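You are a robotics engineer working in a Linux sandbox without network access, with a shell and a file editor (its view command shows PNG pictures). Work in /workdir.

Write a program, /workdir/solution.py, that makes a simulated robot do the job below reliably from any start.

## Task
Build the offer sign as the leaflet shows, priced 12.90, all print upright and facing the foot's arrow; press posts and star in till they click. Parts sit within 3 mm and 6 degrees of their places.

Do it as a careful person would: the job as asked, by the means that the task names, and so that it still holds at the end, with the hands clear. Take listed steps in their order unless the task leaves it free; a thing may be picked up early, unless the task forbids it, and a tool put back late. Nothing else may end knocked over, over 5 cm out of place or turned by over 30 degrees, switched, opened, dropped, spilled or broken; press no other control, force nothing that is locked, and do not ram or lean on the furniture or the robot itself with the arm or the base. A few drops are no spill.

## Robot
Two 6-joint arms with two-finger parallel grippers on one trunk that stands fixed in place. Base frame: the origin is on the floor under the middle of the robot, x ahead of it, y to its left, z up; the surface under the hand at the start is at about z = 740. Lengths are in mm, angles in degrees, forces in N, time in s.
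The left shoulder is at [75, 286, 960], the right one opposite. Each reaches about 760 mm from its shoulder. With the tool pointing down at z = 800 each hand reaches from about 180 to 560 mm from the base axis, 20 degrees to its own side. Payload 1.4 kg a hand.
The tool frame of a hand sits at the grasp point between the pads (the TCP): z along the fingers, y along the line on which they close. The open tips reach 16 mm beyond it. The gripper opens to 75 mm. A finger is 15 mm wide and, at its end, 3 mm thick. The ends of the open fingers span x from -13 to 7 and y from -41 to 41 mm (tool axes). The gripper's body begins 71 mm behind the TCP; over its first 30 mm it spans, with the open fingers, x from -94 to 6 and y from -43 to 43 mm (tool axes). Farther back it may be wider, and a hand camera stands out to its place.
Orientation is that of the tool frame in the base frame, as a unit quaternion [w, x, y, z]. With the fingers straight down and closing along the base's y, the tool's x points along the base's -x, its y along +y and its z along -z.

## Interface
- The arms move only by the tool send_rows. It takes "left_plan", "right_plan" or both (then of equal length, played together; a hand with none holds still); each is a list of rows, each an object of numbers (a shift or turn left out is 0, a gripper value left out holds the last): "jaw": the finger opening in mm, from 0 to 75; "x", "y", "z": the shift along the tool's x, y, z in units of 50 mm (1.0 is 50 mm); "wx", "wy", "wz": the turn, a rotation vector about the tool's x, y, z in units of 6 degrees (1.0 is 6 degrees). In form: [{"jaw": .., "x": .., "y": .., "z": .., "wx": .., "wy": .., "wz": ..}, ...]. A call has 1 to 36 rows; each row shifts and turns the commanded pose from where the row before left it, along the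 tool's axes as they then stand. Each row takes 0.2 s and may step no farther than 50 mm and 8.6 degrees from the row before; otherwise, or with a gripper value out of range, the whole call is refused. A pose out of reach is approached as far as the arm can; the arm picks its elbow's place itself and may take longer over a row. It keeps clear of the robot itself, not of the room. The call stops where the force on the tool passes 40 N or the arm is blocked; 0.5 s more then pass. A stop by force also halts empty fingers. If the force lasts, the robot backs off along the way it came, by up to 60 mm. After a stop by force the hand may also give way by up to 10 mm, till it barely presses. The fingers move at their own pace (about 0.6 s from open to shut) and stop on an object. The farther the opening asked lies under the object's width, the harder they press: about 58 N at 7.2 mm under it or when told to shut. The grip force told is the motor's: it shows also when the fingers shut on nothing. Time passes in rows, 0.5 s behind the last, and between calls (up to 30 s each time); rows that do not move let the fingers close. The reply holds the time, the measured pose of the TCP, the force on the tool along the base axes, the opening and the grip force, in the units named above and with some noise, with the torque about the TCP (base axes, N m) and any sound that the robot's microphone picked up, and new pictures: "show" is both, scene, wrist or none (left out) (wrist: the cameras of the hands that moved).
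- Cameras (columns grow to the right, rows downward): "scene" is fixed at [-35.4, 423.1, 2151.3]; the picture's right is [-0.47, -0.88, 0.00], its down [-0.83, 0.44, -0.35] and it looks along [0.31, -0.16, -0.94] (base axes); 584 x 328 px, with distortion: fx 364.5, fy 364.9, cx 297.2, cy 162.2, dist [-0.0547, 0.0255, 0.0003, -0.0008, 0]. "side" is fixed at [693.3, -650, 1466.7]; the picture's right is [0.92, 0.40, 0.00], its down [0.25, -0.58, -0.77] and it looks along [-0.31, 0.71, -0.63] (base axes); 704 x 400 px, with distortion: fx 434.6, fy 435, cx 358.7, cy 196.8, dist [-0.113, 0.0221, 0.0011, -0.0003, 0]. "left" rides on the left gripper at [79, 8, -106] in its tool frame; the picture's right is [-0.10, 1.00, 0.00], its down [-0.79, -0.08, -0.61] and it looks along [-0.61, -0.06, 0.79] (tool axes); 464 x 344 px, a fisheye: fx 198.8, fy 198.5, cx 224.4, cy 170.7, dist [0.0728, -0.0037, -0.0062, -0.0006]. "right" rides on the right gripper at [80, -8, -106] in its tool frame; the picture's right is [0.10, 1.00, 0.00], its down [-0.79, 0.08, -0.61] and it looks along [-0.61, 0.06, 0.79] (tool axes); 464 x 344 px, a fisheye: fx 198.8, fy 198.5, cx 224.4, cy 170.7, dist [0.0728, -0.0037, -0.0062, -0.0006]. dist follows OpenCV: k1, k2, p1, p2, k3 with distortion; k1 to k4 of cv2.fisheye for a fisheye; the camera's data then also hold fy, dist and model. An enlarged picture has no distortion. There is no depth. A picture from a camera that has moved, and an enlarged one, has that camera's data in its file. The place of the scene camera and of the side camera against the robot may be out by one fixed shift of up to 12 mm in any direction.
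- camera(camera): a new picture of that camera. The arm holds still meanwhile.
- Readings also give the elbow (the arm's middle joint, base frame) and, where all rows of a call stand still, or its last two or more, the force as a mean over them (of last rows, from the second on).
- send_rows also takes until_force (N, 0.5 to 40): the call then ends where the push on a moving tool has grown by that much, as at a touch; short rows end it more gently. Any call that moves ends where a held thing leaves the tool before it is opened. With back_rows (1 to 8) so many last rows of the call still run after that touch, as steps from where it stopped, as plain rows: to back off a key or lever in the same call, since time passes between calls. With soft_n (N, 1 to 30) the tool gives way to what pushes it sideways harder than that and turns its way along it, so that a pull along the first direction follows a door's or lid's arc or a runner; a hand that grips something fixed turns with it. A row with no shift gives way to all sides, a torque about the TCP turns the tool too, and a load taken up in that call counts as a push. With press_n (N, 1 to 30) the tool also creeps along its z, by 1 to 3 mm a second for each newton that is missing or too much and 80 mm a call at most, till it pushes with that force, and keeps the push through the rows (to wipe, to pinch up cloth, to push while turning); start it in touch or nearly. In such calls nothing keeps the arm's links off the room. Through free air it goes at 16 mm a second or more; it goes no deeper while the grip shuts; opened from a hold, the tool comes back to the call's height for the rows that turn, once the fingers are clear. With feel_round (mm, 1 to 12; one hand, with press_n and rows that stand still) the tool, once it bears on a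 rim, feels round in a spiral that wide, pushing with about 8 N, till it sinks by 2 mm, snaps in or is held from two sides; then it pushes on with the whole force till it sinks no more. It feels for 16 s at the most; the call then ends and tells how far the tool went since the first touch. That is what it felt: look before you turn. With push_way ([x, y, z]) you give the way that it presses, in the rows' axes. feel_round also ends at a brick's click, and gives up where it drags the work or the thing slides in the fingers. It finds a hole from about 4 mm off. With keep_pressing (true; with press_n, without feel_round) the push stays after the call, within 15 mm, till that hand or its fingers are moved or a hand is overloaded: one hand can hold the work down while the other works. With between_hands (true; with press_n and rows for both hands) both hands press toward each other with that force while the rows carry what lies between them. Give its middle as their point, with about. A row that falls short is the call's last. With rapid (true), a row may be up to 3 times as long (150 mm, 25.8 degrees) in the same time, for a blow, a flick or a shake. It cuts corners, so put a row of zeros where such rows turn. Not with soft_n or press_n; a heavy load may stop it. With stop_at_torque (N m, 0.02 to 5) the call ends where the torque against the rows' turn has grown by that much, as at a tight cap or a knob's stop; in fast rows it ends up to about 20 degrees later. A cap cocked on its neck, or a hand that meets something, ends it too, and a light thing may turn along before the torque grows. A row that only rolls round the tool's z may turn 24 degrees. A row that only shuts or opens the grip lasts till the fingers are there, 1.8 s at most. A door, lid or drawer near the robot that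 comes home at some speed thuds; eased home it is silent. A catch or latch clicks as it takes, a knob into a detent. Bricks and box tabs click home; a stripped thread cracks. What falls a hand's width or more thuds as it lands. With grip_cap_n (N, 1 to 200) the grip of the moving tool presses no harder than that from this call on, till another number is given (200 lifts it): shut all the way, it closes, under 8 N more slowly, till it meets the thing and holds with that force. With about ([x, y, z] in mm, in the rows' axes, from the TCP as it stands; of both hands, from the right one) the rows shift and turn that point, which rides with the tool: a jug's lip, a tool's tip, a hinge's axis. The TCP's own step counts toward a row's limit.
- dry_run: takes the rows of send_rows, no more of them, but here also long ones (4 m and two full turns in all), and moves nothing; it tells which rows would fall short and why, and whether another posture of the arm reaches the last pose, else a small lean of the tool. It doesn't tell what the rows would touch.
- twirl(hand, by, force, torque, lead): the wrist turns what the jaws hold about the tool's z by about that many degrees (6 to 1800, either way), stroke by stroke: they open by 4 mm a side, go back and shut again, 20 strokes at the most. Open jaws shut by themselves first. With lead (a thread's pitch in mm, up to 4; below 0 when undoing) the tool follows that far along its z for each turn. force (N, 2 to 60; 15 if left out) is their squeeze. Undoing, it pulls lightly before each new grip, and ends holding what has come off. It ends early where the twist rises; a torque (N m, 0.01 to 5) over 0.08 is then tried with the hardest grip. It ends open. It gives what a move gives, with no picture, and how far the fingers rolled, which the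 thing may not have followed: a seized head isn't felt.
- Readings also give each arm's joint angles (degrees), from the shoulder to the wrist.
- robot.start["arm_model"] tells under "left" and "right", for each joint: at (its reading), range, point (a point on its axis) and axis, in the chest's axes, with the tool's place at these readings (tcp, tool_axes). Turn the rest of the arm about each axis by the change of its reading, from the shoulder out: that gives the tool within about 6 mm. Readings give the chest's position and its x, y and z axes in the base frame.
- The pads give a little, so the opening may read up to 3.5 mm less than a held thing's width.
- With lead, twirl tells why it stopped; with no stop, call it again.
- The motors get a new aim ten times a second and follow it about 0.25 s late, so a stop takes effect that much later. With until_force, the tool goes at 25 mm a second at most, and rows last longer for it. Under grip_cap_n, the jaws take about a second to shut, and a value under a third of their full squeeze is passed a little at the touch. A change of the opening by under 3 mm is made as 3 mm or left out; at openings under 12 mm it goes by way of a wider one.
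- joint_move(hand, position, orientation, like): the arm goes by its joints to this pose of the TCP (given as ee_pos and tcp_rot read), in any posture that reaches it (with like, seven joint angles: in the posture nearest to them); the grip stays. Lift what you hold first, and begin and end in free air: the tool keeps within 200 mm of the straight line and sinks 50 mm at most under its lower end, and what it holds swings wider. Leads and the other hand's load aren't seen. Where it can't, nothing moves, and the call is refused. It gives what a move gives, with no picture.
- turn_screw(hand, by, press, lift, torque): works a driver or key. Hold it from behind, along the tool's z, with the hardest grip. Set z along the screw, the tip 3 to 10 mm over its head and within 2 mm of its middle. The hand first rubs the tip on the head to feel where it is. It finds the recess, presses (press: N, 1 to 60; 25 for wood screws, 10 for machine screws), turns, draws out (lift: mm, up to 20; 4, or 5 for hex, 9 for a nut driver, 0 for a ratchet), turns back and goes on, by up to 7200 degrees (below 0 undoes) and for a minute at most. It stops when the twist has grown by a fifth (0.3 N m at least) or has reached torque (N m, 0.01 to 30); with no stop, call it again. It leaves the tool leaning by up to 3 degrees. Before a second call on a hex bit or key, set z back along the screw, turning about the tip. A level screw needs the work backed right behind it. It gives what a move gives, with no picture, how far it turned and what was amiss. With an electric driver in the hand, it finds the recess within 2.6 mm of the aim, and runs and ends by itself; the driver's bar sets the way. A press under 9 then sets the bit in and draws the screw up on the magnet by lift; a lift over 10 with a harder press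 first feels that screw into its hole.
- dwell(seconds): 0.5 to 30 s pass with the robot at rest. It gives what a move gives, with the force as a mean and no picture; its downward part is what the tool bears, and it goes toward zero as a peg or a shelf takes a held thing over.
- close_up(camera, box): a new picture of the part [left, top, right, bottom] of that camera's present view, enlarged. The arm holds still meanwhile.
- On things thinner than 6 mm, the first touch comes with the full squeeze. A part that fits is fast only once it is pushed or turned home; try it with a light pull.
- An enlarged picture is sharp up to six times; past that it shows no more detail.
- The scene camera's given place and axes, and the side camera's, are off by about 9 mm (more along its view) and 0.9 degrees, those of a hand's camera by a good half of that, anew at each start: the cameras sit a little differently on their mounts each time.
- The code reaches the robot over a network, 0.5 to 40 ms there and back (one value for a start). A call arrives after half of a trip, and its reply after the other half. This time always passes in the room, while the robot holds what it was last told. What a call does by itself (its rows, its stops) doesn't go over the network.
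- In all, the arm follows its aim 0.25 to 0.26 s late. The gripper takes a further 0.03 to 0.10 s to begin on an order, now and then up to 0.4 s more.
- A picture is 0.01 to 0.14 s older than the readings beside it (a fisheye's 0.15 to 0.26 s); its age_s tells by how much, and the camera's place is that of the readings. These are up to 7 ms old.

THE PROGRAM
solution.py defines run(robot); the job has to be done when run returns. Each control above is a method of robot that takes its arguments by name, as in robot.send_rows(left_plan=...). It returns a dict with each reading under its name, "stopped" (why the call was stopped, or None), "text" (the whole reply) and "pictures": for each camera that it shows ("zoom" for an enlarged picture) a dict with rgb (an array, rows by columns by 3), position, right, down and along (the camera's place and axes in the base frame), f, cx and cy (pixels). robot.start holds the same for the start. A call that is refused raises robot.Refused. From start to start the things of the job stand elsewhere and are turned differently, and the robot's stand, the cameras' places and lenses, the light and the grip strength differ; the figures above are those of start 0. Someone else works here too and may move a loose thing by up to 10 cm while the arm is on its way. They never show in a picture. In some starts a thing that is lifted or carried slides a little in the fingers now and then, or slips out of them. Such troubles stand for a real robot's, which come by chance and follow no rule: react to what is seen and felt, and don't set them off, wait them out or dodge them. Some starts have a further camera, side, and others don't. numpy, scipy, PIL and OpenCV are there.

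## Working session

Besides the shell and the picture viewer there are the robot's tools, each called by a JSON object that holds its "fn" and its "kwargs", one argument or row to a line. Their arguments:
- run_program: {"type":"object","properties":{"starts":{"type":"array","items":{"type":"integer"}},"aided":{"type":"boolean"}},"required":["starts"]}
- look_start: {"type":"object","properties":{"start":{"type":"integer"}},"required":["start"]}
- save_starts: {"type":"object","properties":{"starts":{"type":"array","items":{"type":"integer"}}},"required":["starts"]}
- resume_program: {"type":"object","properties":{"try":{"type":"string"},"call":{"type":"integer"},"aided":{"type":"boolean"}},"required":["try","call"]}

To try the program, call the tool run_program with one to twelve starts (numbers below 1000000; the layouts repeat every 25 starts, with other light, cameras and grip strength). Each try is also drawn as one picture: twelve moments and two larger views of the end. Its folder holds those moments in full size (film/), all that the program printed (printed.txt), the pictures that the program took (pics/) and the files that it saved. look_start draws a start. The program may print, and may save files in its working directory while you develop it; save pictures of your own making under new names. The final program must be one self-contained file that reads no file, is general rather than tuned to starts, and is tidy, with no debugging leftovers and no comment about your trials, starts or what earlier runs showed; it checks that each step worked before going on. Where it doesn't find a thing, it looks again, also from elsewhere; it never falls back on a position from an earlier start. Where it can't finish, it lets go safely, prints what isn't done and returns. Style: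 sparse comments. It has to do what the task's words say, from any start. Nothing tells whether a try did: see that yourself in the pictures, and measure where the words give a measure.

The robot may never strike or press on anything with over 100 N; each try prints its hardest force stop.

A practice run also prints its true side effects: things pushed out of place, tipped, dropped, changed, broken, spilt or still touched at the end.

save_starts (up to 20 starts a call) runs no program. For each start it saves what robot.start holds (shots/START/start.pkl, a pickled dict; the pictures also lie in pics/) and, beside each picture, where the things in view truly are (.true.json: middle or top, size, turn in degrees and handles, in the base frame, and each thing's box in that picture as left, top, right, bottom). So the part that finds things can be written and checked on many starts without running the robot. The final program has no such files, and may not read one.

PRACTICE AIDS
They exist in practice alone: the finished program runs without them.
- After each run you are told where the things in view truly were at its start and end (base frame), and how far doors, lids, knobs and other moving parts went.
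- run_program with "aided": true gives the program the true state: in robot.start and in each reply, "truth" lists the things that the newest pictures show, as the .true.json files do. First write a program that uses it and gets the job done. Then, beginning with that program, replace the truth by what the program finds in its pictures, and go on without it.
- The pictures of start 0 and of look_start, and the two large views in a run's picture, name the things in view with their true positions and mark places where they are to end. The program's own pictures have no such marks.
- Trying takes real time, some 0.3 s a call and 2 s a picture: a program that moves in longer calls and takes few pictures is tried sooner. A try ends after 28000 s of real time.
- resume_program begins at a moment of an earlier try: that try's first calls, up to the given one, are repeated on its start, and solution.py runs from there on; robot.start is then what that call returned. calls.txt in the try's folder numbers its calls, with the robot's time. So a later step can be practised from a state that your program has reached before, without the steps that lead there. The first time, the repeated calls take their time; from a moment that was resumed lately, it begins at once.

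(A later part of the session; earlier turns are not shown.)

```bash
cd /workdir; cat src/e_arm.py src/f_cell.py
```

```text
# ---------------------------------------------------------------- the arms

LINKS = [((0, 0, 0), 2), ((20, 0, 0), 1), ((0, 0, 264), 1), ((-60, 0, 245), 1), ((0, 0, 74), 0), ((0, 0, 0), 2)]
GRASP_POINT = shift(44, 0, 166.5)
LOW, HIGH = np.array([-100, -70, 27, -85, -84, -115]), np.array([100, 110, 160, 85, 84, 115])
STIFFNESS = np.array([80, 80, 80, 10, 10, 10]) * DEG
FRICTION = np.array([0.3, 0.75, 0.45, 0.5, 0.5, 0.35])
GIVE = np.array([0.08, 0.09, 0.05, 0.06, 0.06, 0.06])  # the share of a joint's strain that the motor does not read
JOINT_DOUBT = (0.5, 1.0, 1.0, 2.5, 1.6, 3.0)
PLAY = np.array([1.0, 1.0, 1.0, 0.3, 0.3, 0.25])


def spin(axis, angles):
    M = np.tile(np.eye(4), np.shape(angles) + (1, 1))
    i, j = (axis + 1) % 3, (axis + 2) % 3
    M[..., i, i] = M[..., j, j] = np.cos(angles * DEG)
    M[..., j, i], M[..., i, j] = np.sin(angles * DEG), -np.sin(angles * DEG)
    return M


def forward(base, q):
    """The poses of the six links and of the tool, for one posture or many."""
    poses = [base]
    for k, (offset, axis) in enumerate(LINKS):
        poses.append(poses[-1] @ shift(*offset) @ spin(axis, q[..., k]))
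    return poses[1:] + [poses[-1] @ GRASP_POINT]


def inverse(base, G):
    """The posture for one tool pose or many; out of reach, the elbow comes out below its range."""
    W = inv(base) @ G @ inv(GRASP_POINT)
    heading = np.arctan2(W[..., 1, 3], W[..., 0, 3]) / DEG
    W = spin(2, -heading) @ W
    lean = np.arctan2(W[..., 0, 2], W[..., 2, 2]) % (2 * np.pi)
    out, up = W[..., 0, 3] - 20 - 74 * np.sin(lean), W[..., 2, 3] - 74 * np.cos(lean)
    upper, lower = 264, np.hypot(60, 245)
    bend = np.arccos(np.clip((out ** 2 + up ** 2 - upper ** 2 - lower ** 2) / (2 * upper * lower), -1, 1))
    shoulder = np.arctan2(out, up) - np.arctan2(lower * np.sin(bend), upper + lower * np.cos(bend))
    elbow = bend + np.arctan2(60, 245)
    wrist = lean - shoulder - elbow, -np.arcsin(W[..., 1, 2]), np.arctan2(W[..., 1, 0], W[..., 1, 1])
    return np.stack([heading * DEG, shoulder, elbow, *wrist], axis=-1) / DEG


def sag(q):
    """How far the joints give under the arm's weight beyond what the motors read."""
    a = q * DEG
    lean = a[..., 1:4].sum(-1)
    return np.stack([0 * lean, 0.65 * np.sin(a[..., 1]), 0 * lean, 0.85 * np.sin(lean),
                     0.3 * np.sin(a[..., 4]) * np.cos(lean), 0 * lean], axis=-1)


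def room(q):
    """Degrees left to the nearest joint limit."""
    return np.minimum(q - LOW, HIGH - q).min(-1)


def beads(a, b, radius, gap=None):
    count = int(np.ceil(norm(np.subtract(b, a)) / (gap or radius))) + 1
    return np.c_[np.linspace(a, b, count), np.full(count, radius)]


@functools.lru_cache(64)
def hand_beads(opening):
    """Balls that fill the hand, in the tool's axes."""
    rows = [(14, -8, 1.8), (8, -12, 2.2), (1, -17, 2.8), (-7, -24, 3.5), (-16, -32, 5), (-27, -44, 7.5), (-40, -66, 10.5), (-54, -92, 13)]
    balls = [beads((-44, 0, -105), (-44, 0, -165), 31), beads((-82, 0, -100), (-82, 0, -115), 17),
             beads((0, 0, -118), (75, 0, -118), 9, 14), [(88, 4, -118, 19), (88, -4, -118, 19)]]
    for side in (1, -1):
        for z, back, r in rows:
            y = side * (opening / 2 + r + np.clip(-z / 9 - 1, 0, 3))
            balls.append(beads((5.5 - r, y, z), (back + r, y, z), r, max(1.5 * r, 5.5)))
        for y in np.linspace(6, max(opening / 2 + 10, 28), 3):
            balls.append(beads((-9, side * y, -77), (-79, side * y, -77), 17, 24))
    return np.concatenate(balls)


SHOULDER = beads((0, 0, 0), (0, 0, 90), 48)
LINK_BEADS = {1: beads((0, 0, 130), (0, 0, 264), 44), 2: beads((-45, 0, 20), (-60, 0, 245), 42),
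              3: np.array([(0, 0, 30, 45), (-45, 0, 45, 36), (-50, 0, 74, 38)], float)}


@functools.cache
def part_beads(shape):
    balls = []
    for middle, half in shape.boxes:
        r = min(half.min(), 12)
        axes = [np.linspace(r - h, h - r, int(np.ceil((h - r) / 7)) + 1) for h in half]
        balls += [(*(middle + p), r) for p in itertools.product(*axes)]
    return np.array(balls)


def read_pose(reply, side):
    w, x, y, z = reply[side + '_tcp_rot']
    return pose(reply[side + '_ee_pos'], Rotation.from_quat([x, y, z, w]).as_matrix())


def camera_pose(picture):
    axes = np.array([picture['right'], picture['down'], picture['along']], float).T
    return pose(picture['position'], Rotation.from_matrix(axes).as_matrix())


class Arm:
    """One arm: its readings, the chain of frames that tells where the hand truly is, and its motion."""

    def __init__(self, cell, side):
        self.cell, self.side, self.held, self.weight = cell, side, None, 0.0
        self.mirror = np.array([1, 1, 1, 1, 1, 1] if side == 'left' else [-1, 1, 1, 1, -1, -1])
        start, belief = cell.robot.start, cell.belief
        chest = pose(start['chest position'], np.array(start['chest axes'], float).T)
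        self.base = chest @ shift(*start['arm_model'][side]['point'][0][:2])
        self.root, self.joints = Frame('root', self.base), []
        belief.loosen(self.root, (11, 5, 5, 0, 0, 0))
        for (offset, axis), doubt in zip(LINKS, JOINT_DOUBT):
            self.joints.append(Frame('joint', shift(*offset), parent=([self.root] + self.joints)[-1]))
            belief.loosen(self.joints[-1], np.eye(6)[3 + axis] * doubt)
        self.hand = Frame('hand', GRASP_POINT, PALM, self.joints[-1])
        self.fingers = [Frame('finger', np.eye(4), shape, self.hand) for shape in FINGERS]
        self.body = [self.hand, *self.fingers] + [Frame('limb', np.eye(4), *limb) for limb in zip(LIMBS, self.joints[1:])]
        self.aim = read_pose(start, side)
        self.lens = start['pictures'][side]
        self.camera = Frame(side, inv(self.aim) @ camera_pose(self.lens), parent=self.hand)
        belief.loosen(self.camera, (4, 4, 4, 0.4, 0.4, 0.4))
        self.q, self.angles, self.bias, self.lost = np.zeros(6), np.zeros(6), np.zeros(6), True
        self.read(start)

    def read(self, reply):
        self.reading = read_pose(reply, self.side)
        self.opening, self.force = reply[self.side + '_gripper_width'], np.array(reply[self.side + '_ft_force'])
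        q = inverse(self.base, self.reading)
        travel = max(np.abs(q - self.q).max() - 0.25, 0)
        self.q = q
        angles = q + sag(q) - (0 if self.lost else GIVE * (self.lead() - self.bias))
        for joint, (_, axis), change in zip(self.joints, LINKS, angles - self.angles):
            joint.local = joint.local @ spin(axis, change)
        self.angles = angles
        keep = np.exp(-travel / 20)
        self.hand.local = blend(GRASP_POINT, self.hand.local, keep)
        self.cell.belief.loosen(self.hand, PLAY * np.sqrt(1 - keep ** 2), keep)
        for finger, side in zip(self.fingers, (1, -1)):
            finger.local = shift(y=side * self.opening / 2)

    def offsets(self):
        return np.array([rotvec(joint.local[:3, :3] @ spin(axis, -angle)[:3, :3])[axis]
                         for joint, (_, axis), angle in zip(self.joints, LINKS, self.q + sag(self.q))])

    def links(self, q):
        poses = forward(self.root.local, q + sag(q) + self.offsets())
        return poses[:6] + [poses[5] @ self.hand.local]

    def posture(self, G):
        """The readings at which the hand truly lies at G."""
        q = inverse(self.root.local, G @ inv(self.hand.local) @ GRASP_POINT) - self.offsets()
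        return q - sag(q)

    def balls(self, q, opening=None, load=None, shoulder=False):
        """Middles and radii of balls that fill the arm, and a load (shape, pose in the hand), in each posture."""
        groups = {**LINK_BEADS, 6: hand_beads(self.opening if opening is None else opening)}
        if shoulder:
            groups[1] = np.r_[SHOULDER, groups[1]]
        if load:
            balls = part_beads(load[0])
            groups[6] = np.r_[groups[6], np.c_[apply(load[1], balls[:, :3]), balls[:, 3]]]
        links = self.links(np.atleast_2d(q))
        middles = [spread(links[k], balls) for k, balls in groups.items()]
        return np.concatenate(middles, axis=1).astype(np.float32), np.concatenate([b[:, 3] for b in groups.values()])

    def load(self):
        return (self.held.shape, self.held.local) if self.held else None

    def lead(self):
        return inverse(self.base, self.aim) - self.q

    def strain(self, force, point, torque=(0, 0, 0), q=None):
        """How far the aim must lead each joint for the hand to exert a force at a point."""
        links = self.links(self.q if q is None else q)
        return np.stack([(M[..., :3, axis] * (cross(point - M[..., :3, 3], np.asarray(force, float)) / 1000 + torque)).sum(-1)
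                         for M, (_, axis) in zip(links, LINKS)], axis=-1) / STIFFNESS

    def hang(self, q):
        """How far the aim must lead for the arm and its load to rest in a posture."""
        if not self.weight:
            return self.bias
        middle = spread(self.links(q)[-1] @ self.held.local, self.held.shape.boxes[0][0][None])[..., 0, :]
        return self.bias + self.strain(self.weight * EZ, middle, q=q)

    def at_rest(self):
        return forward(self.base, np.clip(self.q + self.hang(self.q), LOW - 2, HIGH + 2))[-1]

    def resync(self):
        """Rows go on from the commanded pose; a joint move to where the hand is makes that pose known."""
        self.aim = self.at_rest()
        x, y, z, w = Rotation.from_matrix(self.aim[:3, :3]).as_quat()
        try:
            self.cell.call('joint_move', hand=self.side, position=self.aim[:3, 3].tolist(), orientation=[w, x, y, z])
        except self.cell.robot.Refused:
            self.aim = self.reading
        self.lost = False

    def send(self, aims, jaw=None):
        """Plays joint aims, one to a row; the jaws move once the hand is under way."""
        if self.lost:
            self.resync()
        rows, units = [], np.array([50, 50, 50, 6, 6, 6])
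        for goal in forward(self.base, np.clip(aims, LOW - [0, 0, 2.5, 2.5, 2.5, 2.5], HIGH + 2.5))[-1]:
            d = delta(self.aim, goal)
            for left in range(int(max(norm(d[:3]) / 48, norm(d[3:]) / 8.3)) + 1, 0, -1):
                d = np.round(delta(self.aim, goal) / left / units, 3)
                rows.append(dict(zip(('x', 'y', 'z', 'wx', 'wy', 'wz'), d.tolist())))
                self.aim = self.aim @ nudge(d * units)
        if jaw is not None:
            rows[(len(rows) - 1) // 3]['jaw'] = float(jaw)
        for k in range(0, len(rows), 36):
            reply = self.cell.call('send_rows', **{self.side + '_plan': rows[k:k + 36]})
            short = max(map(float, re.findall(r'short by ([\d.]+) mm', reply['text'])), default=0)
            self.lost = bool(reply['stopped']) or short > 0
            if self.lost:
                self.aim = self.at_rest()
            if reply['stopped'] or short > 15 or self.lost and k + 36 < len(rows) or 'the other arm' in reply['text']:
                raise Trouble(f"the {self.side} arm was stopped: {reply['stopped'] or 'out of reach'}")

    def hold(self, rows=1, jaw=None):
        self.send([self.q + self.lead()] * rows, jaw)

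    def play(self, points, strains=0, rest=1, jaw=None):
        """Goes through joint readings, one to a row; the aim leads by the joints' friction and by these strains."""
        leads = [np.clip(self.lead() - self.hang(self.q), -FRICTION, FRICTION)]
        for change in np.diff(points, axis=0, prepend=[self.q]):
            leads.append(np.clip(leads[-1] + 3 * change, -FRICTION, FRICTION))
        aims = list(points + self.hang(points) + leads[1:] + strains)
        self.send(aims + aims[-1:] * rest, jaw)
        return leads[-1]

    def follow(self, path, speed=32.0, rest=1, jaw=None, free=True):
        """Goes through joint readings, easing in and out; in free air it learns how far the joints hang."""
        Q = np.vstack([self.q, path])
        Q = np.concatenate([np.linspace(a, b, 2 + int(np.abs(b - a).max()))[k > 0:] for k, (a, b) in enumerate(zip(Q, Q[1:]))])
        tips = forward(self.base, Q)[-1][:, :3, 3]
        lengths = np.maximum(np.linalg.norm(np.diff(tips, axis=0), axis=1), 5 * np.abs(np.diff(Q, axis=0)).max(1))
        way = np.r_[0, np.cumsum(lengths + 1e-6)]
        count = int(way[-1] / speed + np.sqrt(way[-1] / 12)) + 1
        pace = np.minimum(np.minimum(np.arange(count) + 1, count - np.arange(count)), 4)
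        points = np.stack([np.interp(np.cumsum(pace) / pace.sum() * way[-1], way, Q[:, k]) for k in range(6)], axis=1)
        lead = self.play(points, 0, rest, jaw)
        moved = free * (np.abs(lead) > 0.99 * FRICTION) & (np.abs(Q[-1] - Q[0]) > 1.5)
        self.bias = np.clip(self.bias + np.clip(0.5 * (Q[-1] - self.q), -1, 1) * moved, -4, 4)

    def bear(self, strain, rows=3, rest=1):
        """Brings the aim's lead to this strain, from where the joints now stand."""
        aims = list(np.linspace(self.q + self.lead(), self.q + self.hang(self.q) + strain, rows + 1)[1:])
        self.send(aims + aims[-1:] * rest)

    def strength(self, q, point):
        """The push down on a point beyond which the aim's lead is taken for a blocked arm."""
        strain = self.strain(-15 * EZ, point, q=q)
        here, there = forward(self.base, np.array([q, q + strain]))[-1][..., :3, 3]
        return 15 * np.minimum(12.4 / np.abs(strain).max(-1), 105 / np.linalg.norm(there - here, axis=-1))

    def stand_gap(self, aims):
        """The robot keeps even its aims clear of its stand."""
        return gaps(*self.balls(aims), [STAND], floor=0)

    def relax(self):
        self.bear(0, 2 + int(np.abs(self.lead()).max() / 4))
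        self.bear(0, 1)
# ---------------------------------------------------------------- the work place: pictures, clearance, routes

def lens_curve(lens):
    """Distances from the axis in a pinhole picture and, for each, in this camera's own."""
    k = lens['dist']
    if lens.get('model') == 'fisheye':
        t = np.linspace(0, 1.45, 300)
        return np.tan(t), t * np.polyval([k[3], k[2], k[1], k[0], 1], t ** 2)
    r = np.linspace(0, 1.2, 300)
    return r, r * np.polyval([k[1], k[0], 1], r ** 2)


def rescale(xy, source, target):
    r = np.linalg.norm(xy, axis=-1, keepdims=True) + 1e-9
    return xy / r * np.interp(r, source, target)


def zoom_box(lens, points, least):
    """The box of the camera's picture whose enlargement shows these points (in the camera's axes)."""
    xy = np.clip(points[:, :2] / np.maximum(points[:, 2:], 10), -1.5, 1.5)
    middle, half = (xy.max(0) + xy.min(0)) / 2, np.maximum(np.ptp(xy, axis=0) / 2, least)
    want = np.array([middle - half, middle + half])
    straight, bent = lens_curve(lens)
    centre, size = np.array([lens['cx'], lens['cy']]), np.array(lens['rgb'].shape[1::-1])
    box = rescale(want, straight, bent)
    for _ in range(6):
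        got = rescale(np.array(list(itertools.product(*box.T))), bent, straight)
        box = box + rescale(want, straight, bent) - rescale(np.array([got.min(0), got.max(0)]), straight, bent)
    low, high = box * lens['f'] + centre
    low = np.clip(np.floor(low), 0, size - 12)
    return [int(v) for v in (*low, *np.clip(np.ceil(high), low + 12, size))]


def around(point, radius):
    return np.asarray(point, float) + radius * np.r_[np.eye(3), -np.eye(3)]


def outline(*frames):
    return np.concatenate([apply(f.pose, np.concatenate(f.shape.corners)) for f in frames])


def box_gap(P, M, boxes):
    local = apply(inv(M), P).astype(np.float32)
    gaps = []
    for middle, half in boxes:
        x, y, z = (np.abs(local - middle.astype(np.float32)) - half.astype(np.float32)).T
        outside = np.sqrt(np.maximum(x, 0) ** 2 + np.maximum(y, 0) ** 2 + np.maximum(z, 0) ** 2)
        gaps.append(outside + np.minimum(np.maximum(np.maximum(x, y), z), 0))
    return np.min(gaps, axis=0)


def gaps(P, r, things, reach=60, floor=TABLE):
    """For each set of balls, the room between them and the table and things; the larger balls get a wider berth."""
    points = P.reshape(-1, 3).astype(np.float32)
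    gap = points[:, 2] - floor
    for thing in things:
        corners = outline(thing)
        near = np.flatnonzero(np.all((points > corners.min(0) - reach - 50) & (points < corners.max(0) + reach + 50), axis=1))
        if len(near):
            gap[near] = np.minimum(gap[near], box_gap(points[near], thing.pose, thing.shape.boxes))
    return np.minimum((gap.reshape(P.shape[:-1]) - np.where(r > 12.5, r * 1.2, r)).min(-1), reach)


def hand_gaps(poses, opening, things, least=0):
    balls = hand_beads(opening)
    balls = balls[balls[:, 3] > least]
    return gaps(spread(poses, balls), balls[:, 3], things, 15)


def apart(P, r, Q, s):
    """For each set of balls, the least gap to any of the other sets."""
    mine, theirs = [(radii > 7) | (np.arange(len(radii)) % 6 == 0) for radii in (r, s)]
    between = cdist(P[:, mine].reshape(-1, 3), Q[:, theirs].reshape(-1, 3)) - np.tile(s[theirs], len(Q))
    return (between.min(1).reshape(len(P), -1) - r[mine]).min(1) - 12


STAND = Frame('stand', np.eye(4), Shape().block(-130, 164, -500, 500, 600, 861).block(-130, 125, -400, 400, 861, 895)
              .block(-200, 10, -70, 70, 895, 1800))
WALLS = Shape().block(0, 200, -2000, 200, 0, 2000).block(-1000, 200, 0, 200, 0, 2000)  # behind the table and at its left end
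PARKS = np.array([[92, -30, 100, 82, 0, 0], [92, -30, 100, 82, 0, 90], [60, -30, 100, 82, 0, 0], [30, -30, 100, 82, 0, 0]])
LOADED_PARKS = np.array([[heading, lean, 90 - lean, 70, 0, 0] for heading in (50, 35, 20, 5, -10) for lean in (0, -15)])


class Cell:
    """The robot and what is known to stand round it."""

    def __init__(self, robot):
        self.robot, self.belief, self.things, self.table = robot, Belief(), [], None
        self.touched, self.fast = None, set()  # the thing last gripped, and the parts that have clicked in
        self.rng, self.walls = np.random.default_rng(1), Frame('walls', shift(850, 560), WALLS)
        self.left, self.right = self.arms = Arm(self, 'left'), Arm(self, 'right')
        self.lens = robot.start['pictures']['scene']
        self.camera = Frame('scene', camera_pose(self.lens))
        self.belief.loosen(self.camera, (9, 9, 12, 0.9, 0.9, 0.9))

    def call(self, name, **arguments):
        reply = getattr(self.robot, name)(**arguments)
        if 'left_ee_pos' in reply:
            for arm in self.arms:
                arm.read(reply)
        heard = str(reply.get('heard'))
        if 'pop' in heard:
            self.fast.discard(self.touched)
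        elif 'snap' in heard or 'click' in heard:
            self.fast.add(self.touched)
        return reply

    def other(self, arm):
        return self.left if arm is self.right else self.right

    def hands(self):
        return self.left.body + self.right.body

    def family(self, thing):
        return [thing] + [t for t in self.things if thing in t.chain()[1:]]

    def without(self, *things):
        return [t for t in self.things if t not in things]

    def picture(self, eye, points):
        """An enlarged view of these points, from a hand's camera or (with the cell as eye) from the scene camera."""
        box = zoom_box(eye.lens, apply(inv(eye.camera.pose), points), 0.08 if eye is self else 0.17)
        return View(self.call('close_up', camera=eye.camera.name, box=box)['pictures']['zoom'], eye.camera)

    def fit(self, jobs, tries=500):
        return Fit(self.belief, jobs, self.things + self.hands(), tries)

    def clearance(self, arm, q, opening=None, load=None, things=None, alone=False):
        """For each posture, the room round the arm and its load; alone: once the other arm is parked."""
        P, r = arm.balls(q, opening, load)
        gap = gaps(P, r, (self.without(arm.held) if things is None else things) + [STAND, self.walls])
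        upper, hand = arm.links(np.atleast_2d(q))[1], (r > 12.5) & (r < 35)
        spine = np.concatenate([spread(upper, beads((0, 0, 0), (0, 0, 180), 30)), upper[:, None, :3, 3] - [0, 0, 40]], axis=1)
        gap = np.minimum(gap, (np.linalg.norm(P[:, hand, None] - spine[:, None], axis=-1).min(2) - r[hand]).min(1) - 50)
        other = self.other(arm)
        if alone:
            return np.minimum(gap, apart(P, r, *other.balls(PARKS[0] * other.mirror, shoulder=True)))
        return np.minimum(gap, apart(*arm.balls(q, opening, load, True), *other.balls(other.q, shoulder=True)))

    def over_table(self, arm, q):
        """How far inside the table's edge a load is carried."""
        return inset(self.table, arm.links(q)[-1][..., :3, 3]) if arm.held else np.inf

    def route(self, arm, goal, opening=None, margin=22):
        """Postures that lead to the goal clear of everything, or None."""
        def space(q):
            return np.minimum(self.clearance(arm, q, opening, arm.load()), np.maximum(self.over_table(arm, q) - 50, 12))

        def distance(a, b):
            return np.linalg.norm((a - b) * [7, 7, 5, 3, 3, 2], axis=-1)

        ends = np.array([arm.q, goal])
        tight = np.minimum(space(ends), margin) - 1.5
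        if tight[1] < -6 or room(goal) < -5:
            return None

        def free(a, b):
            q = np.linspace(a, b, int(distance(a, b) / 14) + 2)
            return np.all(space(q) > np.minimum((tight[:, None] + margin / 150 * distance(q, ends[:, None])).min(0), margin))

        if free(*ends):
            return [goal]
        hands = arm.links(ends)[-1]
        raised = np.concatenate([arm.posture(shift(z=z) @ hands) for z in (30, 60, 100, 150)])
        for count in (150, 500):
            mix = self.rng.uniform(0, 1, (count, 1))
            loose = ends[0] * mix + ends[1] * (1 - mix) + self.rng.normal([0, -14, -4, -8, 0, 0], [14, 18, 18, 22, 18, 18], (count, 6))
            loose = np.clip(loose, LOW, HIGH)
            nodes = np.r_[ends, raised[room(raised) > -1], loose[space(loose) > margin]]
            cost, checked = distance(nodes[:, None], nodes) + 30, set()
            for _ in range(count):
                previous = dijkstra(cost, indices=1, return_predecessors=True)[1]
                path = [0]
                while path[-1] not in (1, -9999):
                    path.append(previous[path[-1]])
                if path[-1] != 1:
                    break
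                for a, b in zip(path, path[1:]):
                    if (a, b) not in checked and not free(nodes[a], nodes[b]):
                        cost[a, b] = cost[b, a] = 0
                        break
                    checked.add((a, b))
                else:
                    return list(nodes[path[1:]])
        return None

    def travel(self, arm, *goals, jaw=None):
        """Takes the arm to the first of these postures that it finds a way to."""
        arm.resync()
        for margin, goal in itertools.product((22, 10), goals):
            path = self.route(arm, goal, max(jaw or 0, arm.opening), margin)
            if path:
                return arm.follow(path, jaw=jaw, rest=2)
        raise Trouble(f'the {arm.side} arm found no free way')

    def glide(self, arm, G, speed=14.0, **options):
        """Moves the hand straight to a pose."""
        here = arm.hand.pose
        count = int(norm(delta(here, G)) / 8) + 1
        path = arm.posture(np.array([blend(here, G, t) for t in np.arange(1, count + 1) / count]))
        arm.follow(np.clip(path, LOW - 2, HIGH + 2), speed, **options)

    def settle(self, arm, G, tolerance=1.0, point=(0, 0, 0), tries=8):
        """Nudges the joints until a point of the hand lies where it does at G; tells how far off it stays."""
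        for attempt in range(tries + 1):
            miss = norm((apply(G, point) - apply(arm.hand.pose, point)) * [1, 1, 0.6])
            change = arm.posture(G) - arm.q
            if (miss < tolerance and np.abs(change[3:]).max() < 1.0) or attempt == tries:
                return miss
            hang = arm.hang(arm.q)
            lead = arm.lead() - hang
            slack = np.sign(change) * np.clip(0.7 * FRICTION - np.sign(change) * lead, 0, 1.2 * FRICTION)
            aim = arm.q + hang + np.clip(lead + 0.7 * change + slack * (np.abs(change) > 0.2), -2.5, 2.5)
            arm.send([aim] * (3 if arm.q[2] < 50 else 1))  # stretched out, the arm is slow to come to rest

    def park(self, arm):
        goals = (LOADED_PARKS if arm.held else PARKS) * arm.mirror
        goals = [q for q in goals if self.clearance(arm, q, load=arm.load(), alone=True)[0] > 12]
        goals.sort(key=lambda q: -min(self.over_table(arm, q), 90))
        if not goals or np.abs(arm.q - goals[0]).max() > 5:
            self.travel(arm, *goals)

    def viewpoints(self, arm, points, ways, busy=None):
        """Postures, the best first, in which the camera sees the points from about one of these directions.

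        busy: postures that the other arm is going to take."""
        middle, count = (points.max(0) + points.min(0)) / 2, 12000
        ways = np.array(ways) / np.linalg.norm(ways, axis=1)[:, None]
        d = ways[self.rng.integers(len(ways), size=count)] + self.rng.normal(0, 0.5, (count, 3))
        d /= np.linalg.norm(d, axis=1)[:, None]
        stretch, askance = self.rng.uniform(1, 2.4, count), self.rng.uniform(-35, 35, count)
        side = cross(d, self.rng.normal(size=(count, 3)))
        side /= np.linalg.norm(side, axis=1)[:, None]
        C = np.tile(np.eye(4), (count, 1, 1))
        C[:, :3] = np.dstack([side, cross(side, d), -d, middle + d * stretch[:, None] * max(140, 0.7 * norm(np.ptp(points, axis=0)))])
        q = arm.posture(C @ spin(0, self.rng.uniform(-36, -12, count)) @ spin(1, askance) @ inv(arm.camera.local))
        merit = (d @ ways.T).max(1) - 0.2 * stretch - (askance / 90) ** 2 - np.abs(q - arm.q).sum(1) / 2000
        order = np.array([k for k in np.argsort(-merit) if room(q[k]) > 3 and d[k, 2] > 0.1], int)
        other, safe = self.other(arm), []
        Q, s = other.balls(other.q if busy is None else np.vstack([other.q, busy]), load=other.load(), shoulder=True)
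        while len(order) and len(safe) < 30:
            batch, order = order[:80], order[80:]
            gap = self.clearance(arm, q[batch], load=arm.load(), alone=True)
            gap = np.minimum(gap, apart(*arm.balls(q[batch], shoulder=True), Q, s))
            merit[batch] -= np.maximum(60 - gap, 0) / 100
            safe += list(batch[gap > 32])
        for k in safe:
            eye = C[k, :3, 3]
            length = np.linalg.norm(points - eye, axis=1)
            depth = cast(eye, (points - eye) / length[:, None], self.things + [other.hand, *other.fingers])[0]
            blocked = (cdist(np.linspace(eye, middle, 12), Q[0][s > 16]) - s[s > 16]).min() < 5
            merit[k] -= 0.7 * np.mean(depth < length - 25) + blocked
        return list(q[sorted(safe, key=lambda k: -merit[k])])

    def stations(self, arm):
        """Postures in which an arm holds its load well clear over the table, within the other arm's reach."""
        G = np.tile(np.eye(4), (4000, 1, 1))
        G[:, :3, :3] = Rotation.from_quat(self.rng.normal(size=(len(G), 4))).as_matrix()
        G[:, :3, 3] = self.rng.uniform((280, -220, TABLE + 110), (580, 260, TABLE + 400), (len(G), 3))
        q = arm.posture(G)
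        q = q[(room(q) > 10) & (inset(self.table, G[:, :3, 3]) > 80)]
        return q[self.clearance(arm, q, load=arm.load(), alone=True) > 35]

    def face(self, arm, points, ways, busy=None):
        """Takes the arm to a viewpoint, if it finds one."""
        for q in self.viewpoints(arm, points, ways, busy)[:3]:
            if self.route(arm, q):
                self.travel(arm, q)
                return True
        return False
```

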